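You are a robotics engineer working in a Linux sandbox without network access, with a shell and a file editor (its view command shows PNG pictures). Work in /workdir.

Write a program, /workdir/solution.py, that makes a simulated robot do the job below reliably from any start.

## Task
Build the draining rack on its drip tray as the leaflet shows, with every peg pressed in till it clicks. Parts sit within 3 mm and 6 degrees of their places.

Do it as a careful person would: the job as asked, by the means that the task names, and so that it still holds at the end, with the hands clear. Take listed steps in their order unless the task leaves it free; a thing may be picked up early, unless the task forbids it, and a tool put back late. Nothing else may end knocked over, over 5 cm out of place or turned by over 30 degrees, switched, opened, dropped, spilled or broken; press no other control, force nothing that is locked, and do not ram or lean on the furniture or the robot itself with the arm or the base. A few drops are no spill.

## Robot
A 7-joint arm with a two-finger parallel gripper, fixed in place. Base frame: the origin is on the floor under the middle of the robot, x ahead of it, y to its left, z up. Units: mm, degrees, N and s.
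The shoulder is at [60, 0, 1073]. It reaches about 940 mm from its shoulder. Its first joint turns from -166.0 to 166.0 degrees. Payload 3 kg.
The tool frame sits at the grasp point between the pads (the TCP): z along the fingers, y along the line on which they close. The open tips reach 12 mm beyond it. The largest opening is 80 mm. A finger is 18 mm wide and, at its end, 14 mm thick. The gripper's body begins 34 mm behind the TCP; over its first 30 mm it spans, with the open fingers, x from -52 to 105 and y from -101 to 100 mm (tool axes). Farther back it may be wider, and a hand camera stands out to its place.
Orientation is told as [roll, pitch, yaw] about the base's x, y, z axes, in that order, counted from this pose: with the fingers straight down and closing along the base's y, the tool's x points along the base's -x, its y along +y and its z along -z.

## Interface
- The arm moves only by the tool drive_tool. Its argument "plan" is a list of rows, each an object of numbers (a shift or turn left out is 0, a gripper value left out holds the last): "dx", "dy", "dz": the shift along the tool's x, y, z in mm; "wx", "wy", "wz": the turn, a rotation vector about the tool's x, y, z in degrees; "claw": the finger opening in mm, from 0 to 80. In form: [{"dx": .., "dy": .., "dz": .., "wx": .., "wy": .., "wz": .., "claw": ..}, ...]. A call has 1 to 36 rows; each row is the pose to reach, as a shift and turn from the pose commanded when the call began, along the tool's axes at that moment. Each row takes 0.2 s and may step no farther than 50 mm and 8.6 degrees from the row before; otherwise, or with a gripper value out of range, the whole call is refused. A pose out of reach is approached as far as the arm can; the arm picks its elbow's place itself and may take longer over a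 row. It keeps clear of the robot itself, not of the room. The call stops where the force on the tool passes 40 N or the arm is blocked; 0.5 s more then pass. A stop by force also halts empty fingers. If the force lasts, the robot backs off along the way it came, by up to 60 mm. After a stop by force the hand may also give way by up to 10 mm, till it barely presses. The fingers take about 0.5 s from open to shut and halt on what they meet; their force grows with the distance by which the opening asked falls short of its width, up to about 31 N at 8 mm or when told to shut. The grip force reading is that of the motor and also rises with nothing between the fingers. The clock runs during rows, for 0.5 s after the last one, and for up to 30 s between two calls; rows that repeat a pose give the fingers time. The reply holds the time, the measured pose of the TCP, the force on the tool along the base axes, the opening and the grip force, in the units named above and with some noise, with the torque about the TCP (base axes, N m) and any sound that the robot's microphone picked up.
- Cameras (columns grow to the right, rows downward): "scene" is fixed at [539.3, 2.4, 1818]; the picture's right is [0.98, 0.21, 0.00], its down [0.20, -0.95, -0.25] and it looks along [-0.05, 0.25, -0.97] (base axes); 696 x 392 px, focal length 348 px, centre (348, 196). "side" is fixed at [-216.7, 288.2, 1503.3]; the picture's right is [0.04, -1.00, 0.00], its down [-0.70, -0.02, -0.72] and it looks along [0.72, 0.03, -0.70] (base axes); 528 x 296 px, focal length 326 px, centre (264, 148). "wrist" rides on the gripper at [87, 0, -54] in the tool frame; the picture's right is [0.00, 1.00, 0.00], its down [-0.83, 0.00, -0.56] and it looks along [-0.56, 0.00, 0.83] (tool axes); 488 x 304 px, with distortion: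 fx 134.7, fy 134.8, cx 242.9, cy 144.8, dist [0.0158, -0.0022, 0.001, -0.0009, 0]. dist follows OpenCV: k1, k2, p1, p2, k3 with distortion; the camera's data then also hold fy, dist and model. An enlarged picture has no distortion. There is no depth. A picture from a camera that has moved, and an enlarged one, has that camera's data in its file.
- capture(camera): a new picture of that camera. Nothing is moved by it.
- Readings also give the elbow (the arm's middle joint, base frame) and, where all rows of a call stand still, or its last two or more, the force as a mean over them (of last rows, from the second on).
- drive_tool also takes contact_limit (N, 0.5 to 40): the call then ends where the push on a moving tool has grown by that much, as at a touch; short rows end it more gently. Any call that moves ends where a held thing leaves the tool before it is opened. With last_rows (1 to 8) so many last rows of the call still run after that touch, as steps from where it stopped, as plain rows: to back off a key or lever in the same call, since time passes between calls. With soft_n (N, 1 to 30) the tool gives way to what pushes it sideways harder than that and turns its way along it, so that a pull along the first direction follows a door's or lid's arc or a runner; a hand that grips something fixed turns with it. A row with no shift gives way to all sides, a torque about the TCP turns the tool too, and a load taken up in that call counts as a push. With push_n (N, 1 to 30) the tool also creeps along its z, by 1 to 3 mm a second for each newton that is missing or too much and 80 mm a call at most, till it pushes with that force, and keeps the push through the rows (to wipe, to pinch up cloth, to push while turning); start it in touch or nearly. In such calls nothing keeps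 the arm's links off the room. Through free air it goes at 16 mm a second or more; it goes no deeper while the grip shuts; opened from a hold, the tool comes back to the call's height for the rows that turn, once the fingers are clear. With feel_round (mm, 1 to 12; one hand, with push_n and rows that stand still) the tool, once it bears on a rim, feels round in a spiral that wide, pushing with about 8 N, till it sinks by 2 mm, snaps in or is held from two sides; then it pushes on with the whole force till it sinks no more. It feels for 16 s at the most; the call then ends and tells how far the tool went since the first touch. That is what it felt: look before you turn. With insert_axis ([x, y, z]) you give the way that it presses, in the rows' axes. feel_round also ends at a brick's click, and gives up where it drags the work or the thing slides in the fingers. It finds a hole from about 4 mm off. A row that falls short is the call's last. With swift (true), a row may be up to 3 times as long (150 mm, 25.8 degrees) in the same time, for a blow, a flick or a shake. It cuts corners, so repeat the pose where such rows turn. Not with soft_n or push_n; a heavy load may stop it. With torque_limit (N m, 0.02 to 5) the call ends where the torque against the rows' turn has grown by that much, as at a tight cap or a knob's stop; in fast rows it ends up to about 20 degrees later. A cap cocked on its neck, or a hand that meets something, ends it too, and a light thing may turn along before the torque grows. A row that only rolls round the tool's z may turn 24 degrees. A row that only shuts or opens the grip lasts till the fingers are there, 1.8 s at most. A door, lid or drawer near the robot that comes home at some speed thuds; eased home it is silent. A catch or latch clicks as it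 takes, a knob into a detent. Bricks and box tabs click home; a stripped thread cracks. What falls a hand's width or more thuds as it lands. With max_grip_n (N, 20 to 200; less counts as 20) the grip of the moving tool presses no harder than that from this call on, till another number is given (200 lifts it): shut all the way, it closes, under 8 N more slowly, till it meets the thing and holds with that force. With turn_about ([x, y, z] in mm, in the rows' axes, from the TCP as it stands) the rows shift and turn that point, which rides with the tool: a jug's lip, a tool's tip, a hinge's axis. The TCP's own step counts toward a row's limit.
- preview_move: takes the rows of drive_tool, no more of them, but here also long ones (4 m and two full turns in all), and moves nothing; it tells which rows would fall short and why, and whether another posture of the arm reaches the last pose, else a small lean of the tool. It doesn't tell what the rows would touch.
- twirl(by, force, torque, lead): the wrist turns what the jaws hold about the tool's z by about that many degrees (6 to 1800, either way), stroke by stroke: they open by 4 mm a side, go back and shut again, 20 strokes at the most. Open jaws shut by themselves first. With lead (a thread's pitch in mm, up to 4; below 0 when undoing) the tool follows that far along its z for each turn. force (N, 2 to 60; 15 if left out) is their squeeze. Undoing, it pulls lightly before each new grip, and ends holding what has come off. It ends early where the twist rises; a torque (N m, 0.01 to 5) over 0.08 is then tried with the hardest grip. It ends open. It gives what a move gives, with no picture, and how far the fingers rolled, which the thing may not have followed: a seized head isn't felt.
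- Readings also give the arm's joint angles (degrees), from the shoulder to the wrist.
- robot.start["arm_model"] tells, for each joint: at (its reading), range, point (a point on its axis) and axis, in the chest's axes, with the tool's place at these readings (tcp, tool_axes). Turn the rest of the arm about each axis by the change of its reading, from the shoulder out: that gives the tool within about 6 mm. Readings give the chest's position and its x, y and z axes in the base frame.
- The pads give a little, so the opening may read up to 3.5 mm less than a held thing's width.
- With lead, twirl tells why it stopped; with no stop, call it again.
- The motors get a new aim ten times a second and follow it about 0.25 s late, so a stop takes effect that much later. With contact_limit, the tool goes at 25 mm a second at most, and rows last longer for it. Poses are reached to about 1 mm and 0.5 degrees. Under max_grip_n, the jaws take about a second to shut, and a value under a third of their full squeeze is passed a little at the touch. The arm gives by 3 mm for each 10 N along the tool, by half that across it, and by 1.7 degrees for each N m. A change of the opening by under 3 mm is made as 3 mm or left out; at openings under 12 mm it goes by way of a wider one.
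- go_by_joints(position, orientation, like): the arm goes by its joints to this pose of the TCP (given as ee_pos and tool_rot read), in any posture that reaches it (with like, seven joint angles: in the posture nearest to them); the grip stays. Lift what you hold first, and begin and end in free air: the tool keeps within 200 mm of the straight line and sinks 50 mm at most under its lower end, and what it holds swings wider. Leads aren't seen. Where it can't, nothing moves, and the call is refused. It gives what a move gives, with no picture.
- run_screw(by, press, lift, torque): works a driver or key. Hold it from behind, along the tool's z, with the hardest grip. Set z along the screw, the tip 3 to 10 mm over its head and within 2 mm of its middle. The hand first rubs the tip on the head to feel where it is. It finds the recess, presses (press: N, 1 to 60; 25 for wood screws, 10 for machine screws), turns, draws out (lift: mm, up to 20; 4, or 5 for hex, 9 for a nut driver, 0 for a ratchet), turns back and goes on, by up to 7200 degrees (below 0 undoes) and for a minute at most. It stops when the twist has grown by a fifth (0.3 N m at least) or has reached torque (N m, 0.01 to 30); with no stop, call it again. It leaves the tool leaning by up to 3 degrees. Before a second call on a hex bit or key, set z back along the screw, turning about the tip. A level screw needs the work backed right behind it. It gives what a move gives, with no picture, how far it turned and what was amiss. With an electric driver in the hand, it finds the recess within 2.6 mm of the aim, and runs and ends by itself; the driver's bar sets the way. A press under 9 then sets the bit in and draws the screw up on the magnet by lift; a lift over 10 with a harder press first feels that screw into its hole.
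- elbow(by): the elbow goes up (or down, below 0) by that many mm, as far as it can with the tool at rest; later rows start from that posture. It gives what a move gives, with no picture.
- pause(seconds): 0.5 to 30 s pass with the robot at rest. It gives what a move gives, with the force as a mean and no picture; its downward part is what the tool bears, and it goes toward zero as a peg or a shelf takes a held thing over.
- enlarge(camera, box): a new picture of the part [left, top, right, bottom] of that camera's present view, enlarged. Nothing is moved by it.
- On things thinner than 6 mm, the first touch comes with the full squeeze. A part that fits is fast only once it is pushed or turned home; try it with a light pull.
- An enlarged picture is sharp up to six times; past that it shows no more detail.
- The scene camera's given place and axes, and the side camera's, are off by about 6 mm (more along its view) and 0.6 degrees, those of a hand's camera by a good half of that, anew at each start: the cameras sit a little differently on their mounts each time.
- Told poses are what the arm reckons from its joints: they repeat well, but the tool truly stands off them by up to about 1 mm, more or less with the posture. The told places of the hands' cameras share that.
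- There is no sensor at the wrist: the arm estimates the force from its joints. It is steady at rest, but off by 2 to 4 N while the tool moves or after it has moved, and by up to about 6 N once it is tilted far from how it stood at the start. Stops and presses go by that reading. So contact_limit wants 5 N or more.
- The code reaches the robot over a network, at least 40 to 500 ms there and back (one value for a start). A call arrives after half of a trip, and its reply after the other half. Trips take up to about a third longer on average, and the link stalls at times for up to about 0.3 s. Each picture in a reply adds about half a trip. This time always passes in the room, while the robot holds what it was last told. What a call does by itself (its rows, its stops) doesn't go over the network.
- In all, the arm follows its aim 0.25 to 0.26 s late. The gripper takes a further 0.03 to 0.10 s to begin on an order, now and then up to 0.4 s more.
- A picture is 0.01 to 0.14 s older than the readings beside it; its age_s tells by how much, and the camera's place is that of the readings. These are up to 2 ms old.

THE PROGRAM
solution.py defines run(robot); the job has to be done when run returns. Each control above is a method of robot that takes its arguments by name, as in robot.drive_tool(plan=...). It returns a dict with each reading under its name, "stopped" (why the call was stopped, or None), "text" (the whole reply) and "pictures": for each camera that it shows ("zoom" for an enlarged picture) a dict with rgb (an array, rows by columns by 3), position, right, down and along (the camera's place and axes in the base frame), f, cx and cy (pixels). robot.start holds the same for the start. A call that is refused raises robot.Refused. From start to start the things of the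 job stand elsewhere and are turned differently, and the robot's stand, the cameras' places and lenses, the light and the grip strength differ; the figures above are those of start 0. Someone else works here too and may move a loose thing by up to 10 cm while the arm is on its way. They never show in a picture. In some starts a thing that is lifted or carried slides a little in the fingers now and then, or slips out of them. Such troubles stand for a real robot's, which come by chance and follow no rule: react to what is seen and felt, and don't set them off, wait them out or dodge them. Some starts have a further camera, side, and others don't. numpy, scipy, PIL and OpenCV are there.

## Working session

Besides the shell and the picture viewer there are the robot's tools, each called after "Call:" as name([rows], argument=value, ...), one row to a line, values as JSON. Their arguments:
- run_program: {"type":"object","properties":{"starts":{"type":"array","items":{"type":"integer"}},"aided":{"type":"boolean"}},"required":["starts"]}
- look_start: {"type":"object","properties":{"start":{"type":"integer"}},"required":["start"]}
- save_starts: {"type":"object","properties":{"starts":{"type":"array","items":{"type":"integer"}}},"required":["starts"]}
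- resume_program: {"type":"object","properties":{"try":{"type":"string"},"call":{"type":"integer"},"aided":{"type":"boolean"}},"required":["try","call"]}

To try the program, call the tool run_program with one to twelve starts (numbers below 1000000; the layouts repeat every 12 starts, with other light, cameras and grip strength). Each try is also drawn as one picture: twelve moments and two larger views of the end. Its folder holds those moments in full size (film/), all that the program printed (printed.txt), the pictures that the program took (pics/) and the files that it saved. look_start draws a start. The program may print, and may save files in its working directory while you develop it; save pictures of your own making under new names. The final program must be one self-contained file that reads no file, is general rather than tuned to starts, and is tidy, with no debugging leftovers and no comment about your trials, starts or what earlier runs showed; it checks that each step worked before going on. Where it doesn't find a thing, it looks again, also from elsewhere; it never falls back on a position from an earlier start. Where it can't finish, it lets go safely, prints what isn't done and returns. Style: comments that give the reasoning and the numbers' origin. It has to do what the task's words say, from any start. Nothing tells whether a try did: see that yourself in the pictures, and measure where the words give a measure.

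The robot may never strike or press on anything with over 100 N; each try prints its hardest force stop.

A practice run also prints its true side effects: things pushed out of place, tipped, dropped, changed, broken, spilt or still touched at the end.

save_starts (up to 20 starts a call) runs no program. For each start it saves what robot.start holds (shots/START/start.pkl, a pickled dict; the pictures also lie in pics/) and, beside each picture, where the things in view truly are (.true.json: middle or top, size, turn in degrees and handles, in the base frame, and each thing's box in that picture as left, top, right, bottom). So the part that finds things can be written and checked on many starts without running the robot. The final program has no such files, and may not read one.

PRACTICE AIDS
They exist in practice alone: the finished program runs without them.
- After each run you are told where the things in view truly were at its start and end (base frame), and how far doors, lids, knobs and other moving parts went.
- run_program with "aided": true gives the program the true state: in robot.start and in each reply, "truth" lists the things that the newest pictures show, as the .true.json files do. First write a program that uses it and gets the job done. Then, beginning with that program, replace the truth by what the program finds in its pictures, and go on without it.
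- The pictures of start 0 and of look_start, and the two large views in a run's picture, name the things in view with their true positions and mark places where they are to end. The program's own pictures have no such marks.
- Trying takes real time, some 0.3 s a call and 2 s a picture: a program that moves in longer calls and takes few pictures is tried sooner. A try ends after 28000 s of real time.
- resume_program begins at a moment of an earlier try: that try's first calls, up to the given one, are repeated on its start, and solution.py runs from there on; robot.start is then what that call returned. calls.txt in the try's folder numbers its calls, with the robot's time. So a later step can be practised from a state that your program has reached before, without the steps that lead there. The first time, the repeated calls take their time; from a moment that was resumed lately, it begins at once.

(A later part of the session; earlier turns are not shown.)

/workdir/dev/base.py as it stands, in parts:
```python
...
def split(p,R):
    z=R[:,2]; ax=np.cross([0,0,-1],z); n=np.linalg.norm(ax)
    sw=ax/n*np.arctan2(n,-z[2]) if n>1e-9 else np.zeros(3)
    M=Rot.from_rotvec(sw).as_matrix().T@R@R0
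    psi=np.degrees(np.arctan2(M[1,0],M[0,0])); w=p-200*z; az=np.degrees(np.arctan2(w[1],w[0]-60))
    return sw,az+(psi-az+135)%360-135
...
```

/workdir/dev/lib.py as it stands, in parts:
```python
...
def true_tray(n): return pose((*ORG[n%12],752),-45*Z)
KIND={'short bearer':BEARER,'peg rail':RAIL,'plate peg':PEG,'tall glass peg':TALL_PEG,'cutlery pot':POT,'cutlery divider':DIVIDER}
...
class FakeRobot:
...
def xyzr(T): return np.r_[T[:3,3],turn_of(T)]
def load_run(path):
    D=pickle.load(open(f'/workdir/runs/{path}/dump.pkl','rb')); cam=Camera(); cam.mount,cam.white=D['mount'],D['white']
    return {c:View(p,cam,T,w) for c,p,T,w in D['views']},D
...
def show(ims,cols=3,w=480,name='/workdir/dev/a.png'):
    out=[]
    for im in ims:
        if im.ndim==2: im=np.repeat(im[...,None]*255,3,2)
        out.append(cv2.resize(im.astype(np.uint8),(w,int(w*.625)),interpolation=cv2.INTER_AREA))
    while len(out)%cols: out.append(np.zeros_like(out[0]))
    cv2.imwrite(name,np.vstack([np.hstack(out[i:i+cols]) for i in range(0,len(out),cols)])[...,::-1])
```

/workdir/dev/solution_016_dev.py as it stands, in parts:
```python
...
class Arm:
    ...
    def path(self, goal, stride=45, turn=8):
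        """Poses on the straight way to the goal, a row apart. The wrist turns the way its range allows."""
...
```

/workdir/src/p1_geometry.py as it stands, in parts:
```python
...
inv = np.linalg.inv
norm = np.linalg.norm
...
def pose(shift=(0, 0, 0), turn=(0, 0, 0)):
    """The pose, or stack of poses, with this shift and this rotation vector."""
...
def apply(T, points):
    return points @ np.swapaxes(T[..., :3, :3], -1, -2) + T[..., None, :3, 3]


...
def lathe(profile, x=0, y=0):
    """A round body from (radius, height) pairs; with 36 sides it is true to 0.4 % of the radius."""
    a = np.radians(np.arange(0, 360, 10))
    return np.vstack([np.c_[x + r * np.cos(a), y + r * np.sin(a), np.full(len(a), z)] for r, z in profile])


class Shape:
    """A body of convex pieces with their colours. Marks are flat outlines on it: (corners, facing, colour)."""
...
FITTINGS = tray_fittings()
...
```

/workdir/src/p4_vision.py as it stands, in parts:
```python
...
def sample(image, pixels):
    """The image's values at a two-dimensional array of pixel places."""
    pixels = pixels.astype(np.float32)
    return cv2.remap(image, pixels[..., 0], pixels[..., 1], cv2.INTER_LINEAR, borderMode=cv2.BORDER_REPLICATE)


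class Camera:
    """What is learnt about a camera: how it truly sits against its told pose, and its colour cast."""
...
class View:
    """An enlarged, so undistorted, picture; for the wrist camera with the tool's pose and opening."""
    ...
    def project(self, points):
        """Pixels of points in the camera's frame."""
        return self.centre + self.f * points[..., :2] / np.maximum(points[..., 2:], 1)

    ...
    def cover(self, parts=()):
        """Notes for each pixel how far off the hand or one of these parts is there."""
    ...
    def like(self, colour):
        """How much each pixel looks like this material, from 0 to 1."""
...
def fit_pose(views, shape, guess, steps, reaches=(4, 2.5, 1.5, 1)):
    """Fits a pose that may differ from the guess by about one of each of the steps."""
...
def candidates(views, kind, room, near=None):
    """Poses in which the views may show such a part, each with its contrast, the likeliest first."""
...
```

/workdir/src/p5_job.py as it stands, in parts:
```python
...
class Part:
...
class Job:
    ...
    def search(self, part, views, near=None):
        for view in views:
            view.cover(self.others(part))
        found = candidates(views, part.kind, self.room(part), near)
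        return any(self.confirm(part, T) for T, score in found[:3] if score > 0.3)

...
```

```bash
cd /workdir/dev && cat > t4.py <<'E'
from lib import *
V,D=load_run('018_start3607'); vs=[V[c] for c in V if 129<=c<=140]
for v in vs: v.cover()
T,m=fit_pose(vs,FITTINGS,D['tray'],np.diag((5.,5,0,0,0,1)),(10,8,6,4,3,2,1.5)); print('tray moved',xyzr(inv(D['tray'])@T),m.support,m.length)
V,D=load_run('018_start3600'); P=pose((595,232,758)); ball=Shape([lathe([(45,0),(45,1)])])
cs=[c for c in V if 425<=c<=445]; print(cs)
r=[r for r in D['rec'] if r['what']=='candidates' and r['calls'][0]>425][0]; K={k.name:k for k in KIND.values()}
ps=[Part(K[n],T) for n,T in r['parts']]; ps=[p for p in ps if norm((inv(D['tray'])@p.pose)[:2,3]-(110,-20))>25]
ims=[]
for c in r['calls']+[cs[0]]:
    v=V[c]; v.cover(ps); q=v.project(apply(inv(v.pose),P[None,:3,3]))[0].astype(int); print(q,v.f)
    sl=np.s_[max(0,q[1]-50):q[1]+50,max(0,q[0]-80):q[0]+80] if v.f<250 else np.s_[:,:]
    ims+=[v.rgb[sl],v.like('pale wood')[sl],(v.depths[sl]>1e6)*1.]
show(ims,3,400)
E
python3 t4.py
```

```text
tray moved [-0.47 -4.14  0.    0.    0.    0.66] 0.55219793 1140
[427, 429, 431, 433, 435, 437, 439, 441, 443, 445]
[194 182] 202.3
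[280 153] 201.7
[190  86] 541.5
```

View /workdir/dev/a.png

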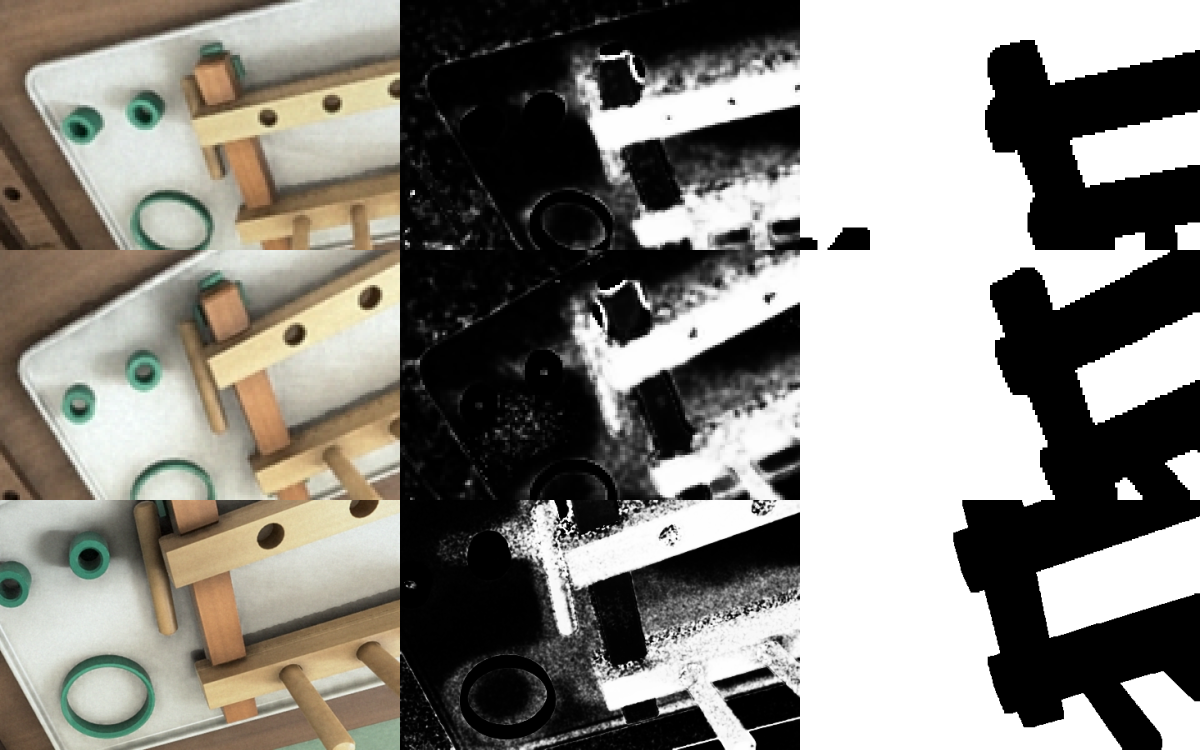

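```bash
cd /workdir
cd dev && cat > t4.py <<'E'
from lib import *
import re
rows=[]
for f in glob.glob('/workdir/runs/01[3468]_start*/log.txt'):
    for l in open(f):
        m=re.search(r'see (.*?) (True|False) .* s([\d.]+) d([\d.]+) n(\d+) c([-\d.]+) ERR\[(.*?)\] tilt (\d+)/(\d+)',l)
        if m:
            e=norm(np.array(m[7].split(),float)); a,b=int(m[8]),int(m[9])
            rows.append((m[1],e<4.5 and min(abs(a-b),abs(180-a-b))<8,float(m[3]),float(m[4]),int(m[5]),float(m[6]),b))
for k in sorted({r[0] for r in rows}):
    g=sorted([r for r in rows if r[0]==k and r[1]],key=lambda r:r[2]+r[5]); b=sorted([r for r in rows if r[0]==k and not r[1]],key=lambda r:-r[2]-r[5])
    print(k,len(g),'true',[(r[2],r[5],r[6]) for r in g[:5]],'\n    false',[(r[2],r[5]) for r in b[:5]])
ims=[]
for n in (0,2,5,7,8,10):
    st=FakeRobot(n).start; p=st['pictures']['scene']; v=View(p,Camera())
    vv,uu=np.mgrid[500:-500:-4,-800:900:4]; P=apply(inv(v.pose)@true_tray(n),np.stack([uu,vv,0*uu-22],-1).astype(float))
    im=sample(v.rgb,v.project(P)); im[:,::25]=im[:,::25]*.6; im[::25]=im[::25]*.6; im[125]=255; im[:,200]=255; ims.append(im)
show(ims,3,520)
E
python3 t4.py; grep -c feel_round ../runs/01[468]*/log.txt | grep -v ':0'
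```

```text
bearer 140 true [(0.79, 0.65, 0), (0.84, 0.61, 0), (0.86, 0.59, 0), (0.84, 0.61, 0), (0.8, 0.65, 0)] 
    false [(0.69, 0.55), (0.45, 0.64), (0.54, 0.39)]
divider 57 true [(0.73, 0.55, 0), (0.84, 0.68, 0), (0.9, 0.72, 0), (0.91, 0.72, 0), (0.91, 0.72, 0)] 
    false [(0.4, 0.44)]
plate peg 250 true [(0.72, 0.46, 11), (0.83, 0.38, 11), (0.83, 0.44, 4), (0.79, 0.51, 1), (0.84, 0.46, 11)] 
    false [(0.8, 0.42), (0.78, 0.42), (0.76, 0.43), (0.77, 0.4), (0.7, 0.42)]
pot 57 true [(0.83, 0.56, 0), (0.78, 0.62, 0), (0.85, 0.55, 0), (0.79, 0.63, 0), (0.81, 0.61, 0)] 
    false []
rail 150 true [(0.31, 0.24, 0), (0.32, 0.42, 0), (0.38, 0.38, 0), (0.41, 0.4, 0), (0.81, 0.58, 0)] 
    false [(0.92, 0.59), (0.66, 0.55), (0.53, 0.57), (0.56, 0.4), (0.41, 0.39)]
tall peg 47 true [(0.88, 0.65, 1), (0.85, 0.68, 0), (0.86, 0.69, 0), (0.86, 0.69, 0), (0.89, 0.67, 1)] 
    false [(0.84, 0.64)]
../runs/014_start2402/log.txt:1
../runs/014_start2403/log.txt:1
../runs/014_start2404/log.txt:1
../runs/014_start2406/log.txt:1
../runs/014_start2409/log.txt:1
../runs/016_start2404/log.txt:1
../runs/018_start3600/log.txt:1
../runs/018_start3604/log.txt:1
../runs/018_start3607/log.txt:5
```

View /workdir/dev/a.png

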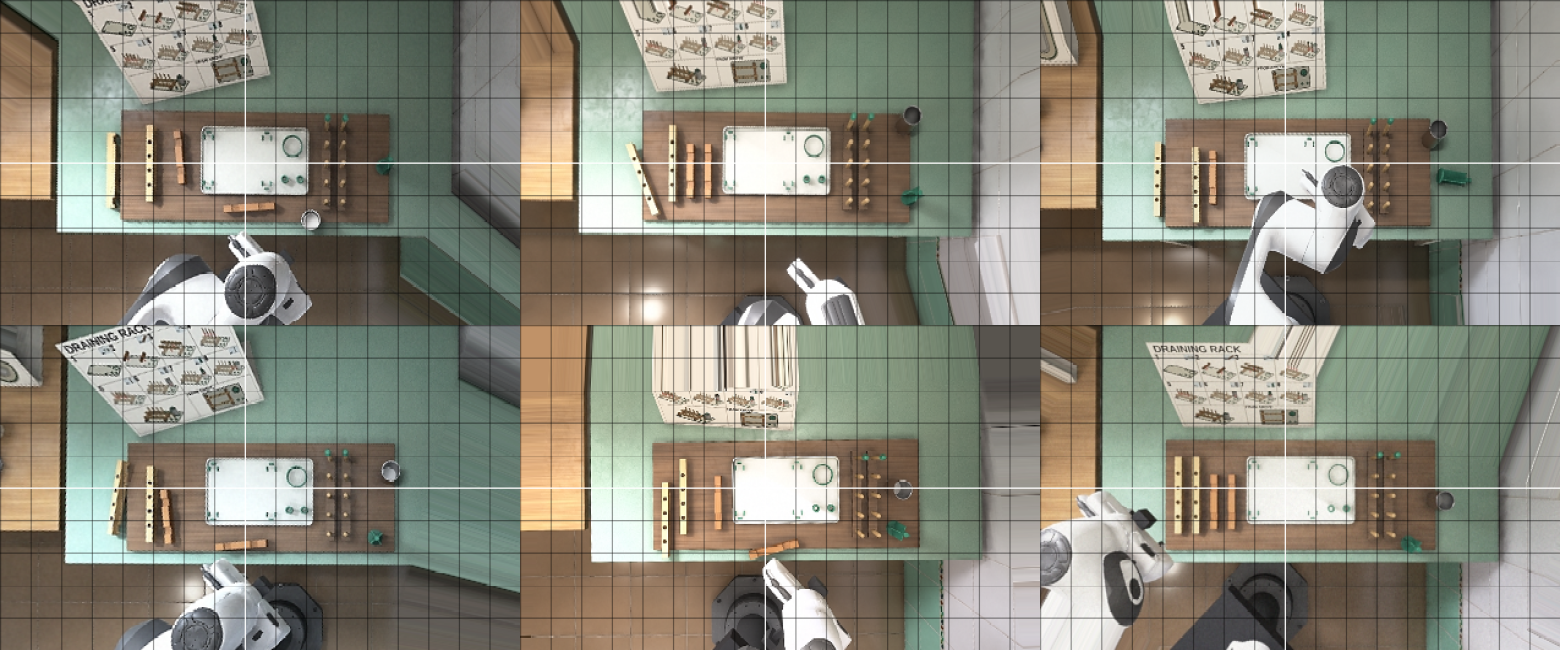

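```bash
cd /workdir; ls; wc -l src/*.py dev/tail.py; cat dev/build.sh; cat dev/ed.py
```

```text
__pycache__
bak
dev
pics
runs
shots
solution.py
src
start0
  312 src/p1_geometry.py
  147 src/p2_arm.py
  220 src/p3_plan.py
  479 src/p4_vision.py
  527 src/p5_job.py
  107 dev/tail.py
 1792 total
#!/bin/sh
# build.sh [final]
cd /workdir; cat src/p[0-9]_*.py > solution.py; [ "$1" = final ] || cat dev/tail.py >> solution.py; python3 -m py_compile solution.py && wc -l solution.py
def sub(p,old,new,count=1):
    p='/workdir/'+p; s=open(p).read()
    assert s.count(old)>=1,(p,old)
    assert count!=1 or s.count(old)==1,('many',p,old)
    open(p,'w').write(s.replace(old,new))
def between(p,a,b,new):
    p='/workdir/'+p; s=open(p).read(); i=s.index(a); j=s.index(b,i+1) if b else len(s)
    open(p,'w').write(s[:i]+new+s[j:])
G,A,P,V,J='src/p1_geometry.py','src/p2_arm.py','src/p3_plan.py','src/p4_vision.py','src/p5_job.py'
```

```bash
cd /workdir; cat src/p1_geometry.py src/p2_arm.py
```

```text
"""Builds the draining rack on its drip tray, in the order of the leaflet.

The tray is found in the scene camera; everything else is measured with the wrist camera, by fitting
the outlines of models to enlarged pictures. Each part is looked at afresh before it is taken, again
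in the fingers before it goes in, and once more in its place. A part that can't be taken in a way that
also seats it (it lies on its side, or is far off) is first put down in a better pose.

Units are mm, degrees and N. Poses are 4 x 4 matrices in the base frame unless said otherwise.
"""
import itertools
from dataclasses import dataclass
from functools import cached_property

import cv2
import numpy as np
from scipy.linalg import block_diag
from scipy.ndimage import gaussian_filter1d
from scipy.spatial import ConvexHull
from scipy.spatial.transform import Rotation

inv = np.linalg.inv
norm = np.linalg.norm
X, Y, Z = np.eye(3)


class Trouble(Exception):
    """A step went wrong, but may be tried again."""


# ---------------------------------------------------------------------------------------------- poses

def pose(shift=(0, 0, 0), turn=(0, 0, 0)):
    """The pose, or stack of poses, with this shift and this rotation vector."""
    shift, turn = np.broadcast_arrays(np.asarray(shift, float), np.asarray(turn, float))
    T = np.zeros(shift.shape[:-1] + (4, 4))
    rotation = Rotation.from_rotvec(np.radians(turn).reshape(-1, 3)).as_matrix()
    T[..., :3, :3] = rotation.reshape(shift.shape[:-1] + (3, 3))
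    T[..., :3, 3] = shift
    T[..., 3, 3] = 1
    return T


def frame(axes, origin):
    """The pose with these x, y and z axes."""
    T = pose(origin)
    T[:3, :3] = np.transpose(axes)
    return T


def about(axis, angles):
    return pose(turn=np.multiply.outer(angles, axis))


def turn_of(T):
    return Rotation.from_matrix(T[..., :3, :3]).as_rotvec(degrees=True)


def apply(T, points):
    return points @ np.swapaxes(T[..., :3, :3], -1, -2) + T[..., None, :3, 3]


def raised(T, height):
    return pose(np.multiply.outer(height, Z)) @ T


def nudged(T, step):
    """T shifted by step[:3] and turned about its own origin by step[3:], both in the outer axes."""
    moved = pose(turn=step[..., 3:]) @ T
    moved[..., :3, 3] = T[..., :3, 3] + step[..., :3]
    return moved


def angle(a, b):
    """The angle between unit vectors."""
    return np.degrees(np.arccos(np.clip(np.sum(a * b, -1), -1, 1)))


def swing(a, b):
    """The smallest rotation vector that takes the unit vector a to b."""
    axis = np.cross(a, b)
    return axis / (norm(axis, axis=-1, keepdims=True) + 1e-12) * angle(a, b)[..., None]


DOWN = about(Y, 180)  # the tool at roll, pitch and yaw 0


# --------------------------------------------------------------------------------------------- shapes

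def prism(profile, half_width):
    return np.array([(x, y, z) for x, z in profile for y in (-half_width, half_width)], float)


def block(xs, ys, zs):
    return np.array(list(itertools.product(xs, ys, zs)), float)


def lathe(profile, x=0, y=0):
    """A round body from (radius, height) pairs; with 36 sides it is true to 0.4 % of the radius."""
    a = np.radians(np.arange(0, 360, 10))
    return np.vstack([np.c_[x + r * np.cos(a), y + r * np.sin(a), np.full(len(a), z)] for r, z in profile])


class Shape:
    """A body of convex pieces with their colours. Marks are flat outlines on it: (corners, facing, colour)."""

    def __init__(self, pieces, colours=None, marks=()):
        self.pieces, self.marks = pieces, marks
        self.colours = colours if isinstance(colours, list) else [colours] * len(pieces)
        self.planes = [np.unique(ConvexHull(p).equations.round(6), axis=0) for p in pieces]
        self.skins = {}

    def lowest(self, T):
        return apply(T, np.vstack(self.pieces))[..., 2].min(-1)

    def distance(self, points):
        """About how far the points are outside the body (inside: below 0)."""
        return np.min([(points @ p[:, :3].T + p[:, 3]).max(-1) for p in self.planes], axis=0)

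    def skin(self, step):
        """Points all over the surface, about a step apart."""
        if step not in self.skins:
            points = []
            for piece, planes in zip(self.pieces, self.planes):
                ticks = [np.linspace(a, b, int(np.ceil((b - a) / step)) + 1)
                         for a, b in zip(piece.min(0), piece.max(0))]
                grid = np.stack(np.meshgrid(*ticks), -1).reshape(-1, 3)
                gaps = grid @ planes[:, :3].T + planes[:, 3]
                gap, normal = gaps.max(1), planes[gaps.argmax(1), :3]
                points.append((grid - gap[:, None] * normal)[abs(gap) < 0.6 * step])
            points = np.vstack(points)
            self.skins[step] = points[abs(self.distance(points)) < 0.3]
        return self.skins[step]


# All sizes below were measured by fitting these models to close pictures from many sides.

def notched_bar(half_length, notch, side):
    """The pieces of a 20 x 26 bar with two notches, 21.4 wide and 7 deep, above (side 1) or below."""
    a, b, end = notch - 10.7, notch + 10.7, half_length
    outer = [(b, 6), (b, 11), (b + 2, 13), (end, 13), (end, 6)]
    middle = [(-a, 6), (-a, 11), (2 - a, 13), (a - 2, 13), (a, 11), (a, 6)]
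    pieces = [block((-end, end), (-10, 10), (-13, 6)), prism(middle, 10),
              prism(outer, 10), prism(outer, 10) * (-1, 1, 1)]
    return [piece * (1, 1, side) for piece in pieces]


def bar_creases(half_length, notch, side):
    """The outlines of such a bar's flat face and of the three lands opposite, and its long side edges."""
    lands = [(-half_length, -notch - 12.7), (12.7 - notch, notch - 12.7), (notch + 12.7, half_length)]
    faces = [(xs, side) for xs in lands] + [((-half_length, half_length), -side)]
    return ([(block(xs, (-10, 10), (13 * up,)), up * Z, None) for xs, up in faces]
            + [(block(xs, (10 * y,), (13 * up,)), y * Y, None) for xs, up in faces for y in (-1, 1)])


SEAT_U, NOTCH_V, HOLES = 92, 42.5, (-63, -21, 21, 63)
RING, SOCKETS = (173, 45), ((150, -55), (198, -55))

# Parts have their origin in their middle and z up as they stand in the rack.
BEARER_SHAPE = Shape(notched_bar(80, NOTCH_V, 1), "red wood", bar_creases(80, NOTCH_V, 1))
RAIL_SHAPE = Shape(notched_bar(112, SEAT_U, -1), "pale wood",
                   bar_creases(112, SEAT_U, -1) + [(lathe([(6.3, 13)], x), Z, None) for x in HOLES])
# A peg only clicks with its foot down. The foot has a sharp chamfer; a plate peg's top is rounded.
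FOOT = [(4.3, -40), (6, -37.7)]
PEG_SHAPE = Shape([lathe(FOOT + [(6, 37.6), (5.5, 39.1), (4, 40)])], "pale wood",
                  [(lathe([(4.5, 40 * end)]), end * Z, None) for end in (1, -1)])
TALL_PEG_SHAPE = Shape([lathe([(r, z - 25) for r, z in FOOT] + [(6, 40)]),
                        lathe([(6, 40), (8.5, 44), (8.5, 58), (5.8, 65)])],
                       ["pale wood", "green"], [(lathe([(5.8, 65)]), Z, None)])
# The pot's wall mirrors what is round it; only its mouth has a colour of its own.
POT_SHAPE = Shape([lathe([(27.5, -45), (27.5, 45)])], None,
                  [(lathe([(25, 45)]), Z, "dark"), (lathe([(27.5, 45)]), Z, None)])
POT_MOUTH = Shape([lathe([(23, 43), (23, 45)])], "dark")
DIVIDER_SHAPE = Shape([lathe([(24, -54), (24, -49)]),
                       block((-22, 22), (-1.5, 1.5), (-49, 30)), block((-1.5, 1.5), (-22, 22), (-49, 30)),
                       lathe([(7, 30), (7, 51.6), (4.6, 54)])], "green")
# In the pot all mirrors green, so there only its knob and the tops of its fins are looked for, by brightness.
DIVIDER_TOP = Shape(DIVIDER_SHAPE.pieces[-1:], None,
                    [(apply(about(Z, yaw), block((9, 22), (-1.5, 1.5), (30,))), Z, None) for yaw in range(0, 360, 90)])


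def tray_fittings():
    """The green brackets, ring and sockets on the tray."""
    def stop(gap, u, v, yaw):
        profile = [(gap, 0), (gap + 5, 0), (gap + 5, 10), (gap + 2, 10), (gap, 7)]
        return apply(pose((u, v, 0), yaw * Z), prism(profile, 7))

    pieces = [lathe([(32, 0), (32, 11.7)], *RING)]
    pieces += [lathe([(11, 0), (11, 18), (10, 19)], *socket) for socket in SOCKETS]
    for u, side in itertools.product((-SEAT_U, SEAT_U), (-1, 1)):
        pieces += [stop(10.65, u, 68 * side, 0), stop(10.65, u, 68 * side, 180), stop(80.7, u, 0, 90 * side)]
    return Shape(pieces, "green")


# The tray's frame: the origin on its floor under the rack's middle, u (x) toward the ring's end and
# v (y) toward the ring's side. Tray and peg holder are fixed to one board. Areas are (u range, v range).
FITTINGS = tray_fittings()
TRAY_AREA, RIM_Z = ((-115, 225), (-100, 100)), 7.5
BOARD_AREA, BOARD_Z = ((-375, 485), (-185, 149)), -7
TABLE_Z = -22
HOLDER_U, HOLDER_PLATE_V, HOLDER_TALL_V = (280, 330), (-125, -70, -15, 40), 95
HOLDER = Shape([block((u - 14, u + 14), (-147, 117), (BOARD_Z, BOARD_Z + 20)) for u in HOLDER_U])

# The gripper in the tool frame: body, box on its back, camera, camera stalk and flange.
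HAND = Shape([block((-22, 22), (-101, 101), (-100, -34)), block((-52, -20), (-20, 20), (-90, -35)),
              block((68, 108), (-18, 18), (-80, -35)),
              prism([(68, -60), (100, -80), (48, -150), (20, -130)], 12), lathe([(48, -160), (48, -100)])])
FINGER = Shape([block((-9, 9), (0, 14), (-8, 12)),
                np.vstack([block((-9, 9), (0, 14), (-8,)), block((-10, 10), (0, 26), (-20, -36))])])


def both_fingers(points, opening):
    """Points of one finger, given from its pad's face, on both fingers at this opening (or openings)."""
    one = points + np.multiply.outer(opening, Y / 2)[..., None, :]
    return np.concatenate([one, one * (1, -1, 1)], -2)


# ---------------------------------------------------------------------------------------- kinds of parts

def spread(points, count):
    """So many of the points, each as far as can be from the ones before."""
    chosen, gaps = [], norm(points - points.mean(0), axis=1)
    for _ in range(count):
        chosen.append(points[gaps.argmax()])
        gaps = np.minimum(gaps, norm(points - chosen[-1], axis=1))
    return np.array(chosen)


@dataclass(eq=False)
class Kind:
    name: str
    shape: Shape
    symmetries: np.ndarray  # turns that leave the part the same
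    rests: list             # (turn from upright, cost of putting it down so or None) for each way it can lie
    holds: list             # (tool in the part's frame, width between the pads, cost)
    entry: float            # how far below the mouth of its seat it ends
    clicks: bool = False
    is_round: bool = False
    telltale: Shape = None  # what to search for by colour, if not the whole shape

    def foot(self, T):
        """The middle of the lower end, with the part at T."""
        return T[:3, 3] + T[:3, 2] * self.shape.lowest(UPRIGHT)

    @cached_property
    def probes(self):
        """For each colour: points where the part shows it, and points 8 mm off the part, where it doesn't."""
        shape, rng, probes = self.telltale or self.shape, np.random.default_rng(0), []
        for colour in dict.fromkeys(shape.colours):
            on = Shape([p for p, c in zip(shape.pieces, shape.colours) if c == colour]).skin(2)
            off = on + rng.normal(0, 7, on.shape)
            off = off[abs(shape.distance(off) - 8) < 2]
            probes.append((colour, spread(on, 40), spread(off, 40)))
        return probes

    @cached_property
    def grips(self):
        """Holds that keep the part off the hand: poses (hold, symmetry, 4, 4), widths and costs."""
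        tools, widths, costs = (np.array(column) for column in zip(*self.holds))
        skin = self.shape.skin(4)
        skin = skin[::max(1, len(skin) // 600)]
        fits = np.array([HAND.distance(apply(inv(tool), skin)).min() > 3 for tool in tools])
        return self.symmetries @ tools[fits, None], widths[fits], costs[fits]


def bar_holds(along):
    """Across either pair of faces, from any side, at several places, leans and depths."""
    holds = []
    for roll, x, sink, lean, flip in itertools.product(
            (0, 90, 180), along, (10, 5, 0, -3, -8), (-60, -45, -30, -15, 0, 15, 30, 45, 60), (0, 180)):
        height, width = (20, 26) if roll == 90 else (26, 20)
        if sink < 0 and (lean or abs(x) > 20):
            continue  # the very tips of the pads hold a bar only near its middle
        tool = about(X, roll) @ pose((x, 0, height / 2 - sink), lean * Y) @ about(Z, flip) @ DOWN
        holds.append((tool, width, abs(x) / 40 + {10: 0, 5: 0.4, 0: 0.9, -3: 1.4, -8: 6}[sink]))
    return holds


def round_holds(width, heights, spins=(0,), short=0, leans=(*range(0, 60, 10), *range(60, 181, 15))):
    """Across a round part, at (height, cost) pairs along it, at leans from its axis, so far short of that axis."""
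    return [(about(Z, spin) @ pose((side * short, 0, z), side * lean * Y) @ DOWN, width, cost)
            for (z, cost), spin, lean, side in itertools.product(heights, spins, leans, (1, -1))
            if side == 1 or lean % 180]


def tip_holds(width, heights, axis_height):
    """For a thin part that lies on the bench: the finger tips, 18 wide and 12 long, stay 0.7 above that."""
    return [hold for lean in (60, 75, 90) for hold in round_holds(
        width, heights, leans=[lean], short=np.dot((9, 12), about(Z, lean)[:2, 0]) + 0.7 - axis_height)]


ANY_TURN, QUARTER_TURNS, HALF_TURNS = (about(Z, np.arange(0, 360, step)) for step in (15, 90, 180))
UPRIGHT, LYING, UPSIDE_DOWN = pose(), about(Y, 90), about(X, 180)
BAR_RESTS = [(UPRIGHT, 0), (about(X, 90), 0), (UPSIDE_DOWN, 1), (about(Y, 90), 1)]

BEARER = Kind("bearer", BEARER_SHAPE, HALF_TURNS, BAR_RESTS, bar_holds((-65, -20, 0, 20, 65)), 10)
RAIL = Kind("rail", RAIL_SHAPE, HALF_TURNS, BAR_RESTS, bar_holds((-72, -42, -20, 0, 20, 42, 72)), 14)
# Deep holds cost least: they keep a part that slides a little.
PEG = Kind("plate peg", PEG_SHAPE, ANY_TURN, [(UPRIGHT, 3), (LYING, 0), (UPSIDE_DOWN, None)],
           round_holds(12, [(12, 0), (20, 1), (30, 2), (0, 2), (-20, 2)])
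           + tip_holds(12, [(z, 3) for z in (30, 15, 0, -15, -30)], 6), 15, clicks=True, is_round=True)
TALL_PEG = Kind("tall peg", TALL_PEG_SHAPE, ANY_TURN, [(UPRIGHT, 3), (about(Y, 88.8), 0)],
                round_holds(17, [(46, 0), (52, 0.5)]) + round_holds(12, [(20, 1)])
                + tip_holds(17, [(50, 2)], 8.5) + tip_holds(12, [(15, 3), (-20, 3)], 7),
                19, clicks=True, is_round=True)
POT = Kind("pot", POT_SHAPE, ANY_TURN, [(UPRIGHT, 0), (LYING, 2), (UPSIDE_DOWN, None)],
           round_holds(55, [(20, 0), (28, 0.3), (36, 0.7), (0, 1), (-30, 2)]) + round_holds(55, [(36, 1.5)], short=5)
           + round_holds(55, [(36, 1), (39, 2)], short=3, leans=(35, 45, 55)), 12, is_round=True, telltale=POT_MOUTH)
# A lying divider rests on its disc and on two fins, with the knob 5.5 degrees down.
DIVIDER = Kind("divider", DIVIDER_SHAPE, QUARTER_TURNS,
               [(UPRIGHT, 0), (about(Y, 95.5) @ about(Z, 45), 0)],
               round_holds(14, [(47, 0)], range(0, 90, 15)), 86)
KIT = {BEARER: 2, RAIL: 2, PEG: 8, POT: 1, DIVIDER: 1, TALL_PEG: 2}


# ------------------------------------------------------------------------------------------------ arm

class Arm:
    """The robot's controls in terms of poses, and what the arm can reach."""

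    def __init__(self, robot):
        self.robot, self.state = robot, robot.start
        model = robot.start["arm_model"]
        chest = frame(robot.start["chest axes"], robot.start["chest position"])
        self.zero, self.limits = np.array(model["at"]), np.array(model["range"])
        self.axes = np.array(model["axis"]) @ chest[:3, :3].T
        self.pivots = apply(chest, np.array(model["point"]))
        self.tool = chest @ frame(model["tool_axes"], model["tcp"])
        self.shoulder = self.pivots[0]
        self.aim = self.pose  # the commanded pose, from which rows count
        self.holding = self.clicked = False

    @property
    def pose(self):
        rotation = Rotation.from_euler("xyz", self.state["tool_rot"], degrees=True)
        return pose(self.state["ee_pos"], rotation.as_rotvec(degrees=True)) @ DOWN

    @property
    def width(self):
        return self.state["width"]

    @property
    def push(self):
        """How hard the tool presses down."""
        return self.state["wrist_force"][2]

    def bearing(self, points):
        offset = points - self.shoulder
        return np.degrees(np.arctan2(offset[..., 1], offset[..., 0]))

    def forward(self, joints):
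        """The tool's poses, and each joint's axis and pivot, for a stack of joint angles."""
        T, axes, pivots = pose(np.zeros((len(joints), 3))), [], []
        for axis, pivot, change in zip(self.axes, self.pivots, (joints - self.zero).T):
            axes.append(T[:, :3, :3] @ axis)
            pivots.append(T[:, :3, :3] @ pivot + T[:, :3, 3])
            T = T @ pose(pivot) @ about(axis, change) @ pose(-pivot)
        return T @ self.tool, np.stack(axes, 1), np.stack(pivots, 1)

    @staticmethod
    def lean_and_yaw(T, near):
        """The tool's turn as a lean from straight down after a yaw, which is taken close to near."""
        lean = swing(-Z, T[..., :3, 2])
        yaw = turn_of(pose(turn=-lean) @ T @ DOWN)[..., 2]
        return lean, near + (yaw - near + 180) % 360 - 180

    def solve(self, T):
        """Joint angles with the elbow up for a stack of poses, their strain (inf: out of reach), pivots."""
        bearing = self.bearing(T[:, :3, 3] - 250 * T[:, :3, 2])
        middle = self.limits[6].mean()
        joints = np.tile([0.0, 15, 0, 95, 0, 70, 0], (len(T), 1))
        joints[:, 0], joints[:, 6] = bearing, bearing - self.lean_and_yaw(T, bearing - middle)[1]
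        mobility = np.array([1, 1, 0.05, 1, 1, 1, 1])  # the arm itself hardly swings its elbow aside
        for _ in range(14):  # damped Newton steps, in which 300 mm count as much as a radian
            now, axes, pivots = self.forward(joints)
            error = np.c_[(T - now)[:, :3, 3] / 300, np.radians(turn_of(T @ inv(now)))]
            jacobian = np.concatenate([np.cross(axes, now[:, None, :3, 3] - pivots) / 300, axes], 2)
            weighted = jacobian * mobility[:, None]
            normal = np.swapaxes(jacobian, 1, 2) @ weighted + 0.002 * np.eye(6)
            step = np.degrees(weighted @ np.linalg.solve(normal, error[..., None]))[..., 0]
            joints += step * np.minimum(1, 25 / (abs(step).max(1, keepdims=True) + 1e-9))
        joints[:, 6] = middle + (joints[:, 6] - middle + 180) % 360 - 180
        limits = self.limits.copy()
        limits[3, 0] = 24  # about here the arm is stretched straight
        spare = np.minimum(joints - limits[:, 0], limits[:, 1] - joints).min(1)
        reached = (norm(error, axis=1) < 0.005) & (spare > 10)
        return joints, np.where(reached, np.maximum(0, 30 - spare) / 10, np.inf), pivots

    def eased(self, poses):
        """Of poses in the order of liking, the first that is easy to reach, else the first within reach."""
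        strain = self.solve(poses)[1]
        return poses[np.argmax((strain < 1.5) * 1 + np.isfinite(strain))]

    def path(self, goal, stride=45, turn=8):
        """Poses on the straight way to the goal, a row apart. The wrist turns the way its range allows."""
        start = self.aim
        here, there = self.state["joint angles"], self.solve(goal[None])[0][0]
        lean0, yaw0 = self.lean_and_yaw(start, here[0] + here[2] - here[6])
        small = norm(turn_of(goal @ inv(start))) < 10
        lean1, yaw1 = self.lean_and_yaw(goal, yaw0 if small else there[0] + there[2] - there[6])
        shift = (goal - start)[:3, 3]
        rows = int(max(norm(shift) / stride, (abs(yaw1 - yaw0) + norm(lean1 - lean0)) / turn)) + 1
        t = np.linspace(0, 1, rows + 1)[1:, None]
        yaws = about(Z, yaw0 + t[:, 0] * (yaw1 - yaw0))
        return pose(start[:3, 3] + t * shift, lean0 + t * (lean1 - lean0)) @ yaws @ DOWN

    def listen(self, reply):
        heard = [line for line in reply["text"].splitlines() if line.startswith("heard")]
        self.clicked |= any(word in line for line in heard for word in ("snap", "click"))
        return reply

    def drive(self, steps, claw=None, **options):
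        """One call with rows given as poses in the tool's frame."""
        rows = [dict(zip(("dx", "dy", "dz", "wx", "wy", "wz"), map(float, (*step[:3, 3], *turn_of(step)))))
                for step in steps]
        if claw is not None:
            rows = [dict(row, claw=float(claw)) for row in rows]
        self.state = self.listen(self.robot.drive_tool(plan=rows, **options))
        way, self.aim = self.aim[:3, :3] @ steps[-1][:3, 3], self.aim @ steps[-1]
        lag = np.r_[(self.pose - self.aim)[:3, 3], turn_of(self.pose @ inv(self.aim))]
        if self.state["stopped"] and "contact_limit" in options:  # the command stays on its line
            self.aim = pose(way * (lag[:3] @ way) / (way @ way)) @ self.aim
        elif self.state["stopped"] or "push_n" in options:
            self.aim = self.pose
        elif abs(self.push) < 6:
            # The arm moves in steps of about 1 mm and 0.5 degrees, so chasing a small lag only rocks it.
            self.aim = nudged(self.aim, lag * (1 if norm(lag) > 3 else 0.2))
        if self.holding and self.width < 6:  # the thinnest part is 12 wide
            self.holding = False
            raise Trouble("it slipped out of the fingers")

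    def go(self, goal, claw=None):
        """Goes straight through free air; a held part is spared jolts."""
        poses = self.path(goal, 30, 6) if self.holding else self.path(goal)
        # 20 rows turn by less than 180 degrees, so their rotation vectors can't be mistaken.
        for part in np.array_split(poses, -(-len(poses) // 20)):
            self.drive(inv(self.aim) @ part, claw)
            if self.state["stopped"] or norm((self.pose - part[-1])[:3, 3]) > 40:
                raise Trouble("the arm did not get there")

    def settle(self, goal):
        """Goes to a pose that has to be met as well as the arm can."""
        for _ in range(4):
            self.go(goal)
            left = inv(self.pose) @ goal
            if norm(left[:3, 3]) < 1.3 and norm(turn_of(left)) < 0.8:
                return
        if norm(left[:3, 3]) > 2.5 or norm(turn_of(left)) > 2:
            raise Trouble("the arm did not get there")

    def slide(self, shift, limit=None, stride=10):
        """A slow straight move, which ends at a touch of limit N. Tells whether it touched."""
        rows = min(36, int(norm(shift) / stride) + 1)
        steps = np.linspace(0, 1, rows + 1)[1:, None] * (self.aim[:3, :3].T @ shift)
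        self.drive(pose(steps), **({"contact_limit": limit} if limit else {}))
        return bool(self.state["stopped"])

    def grip(self, opening):
        self.holding = False
        self.drive([pose()] * 2, opening)
```

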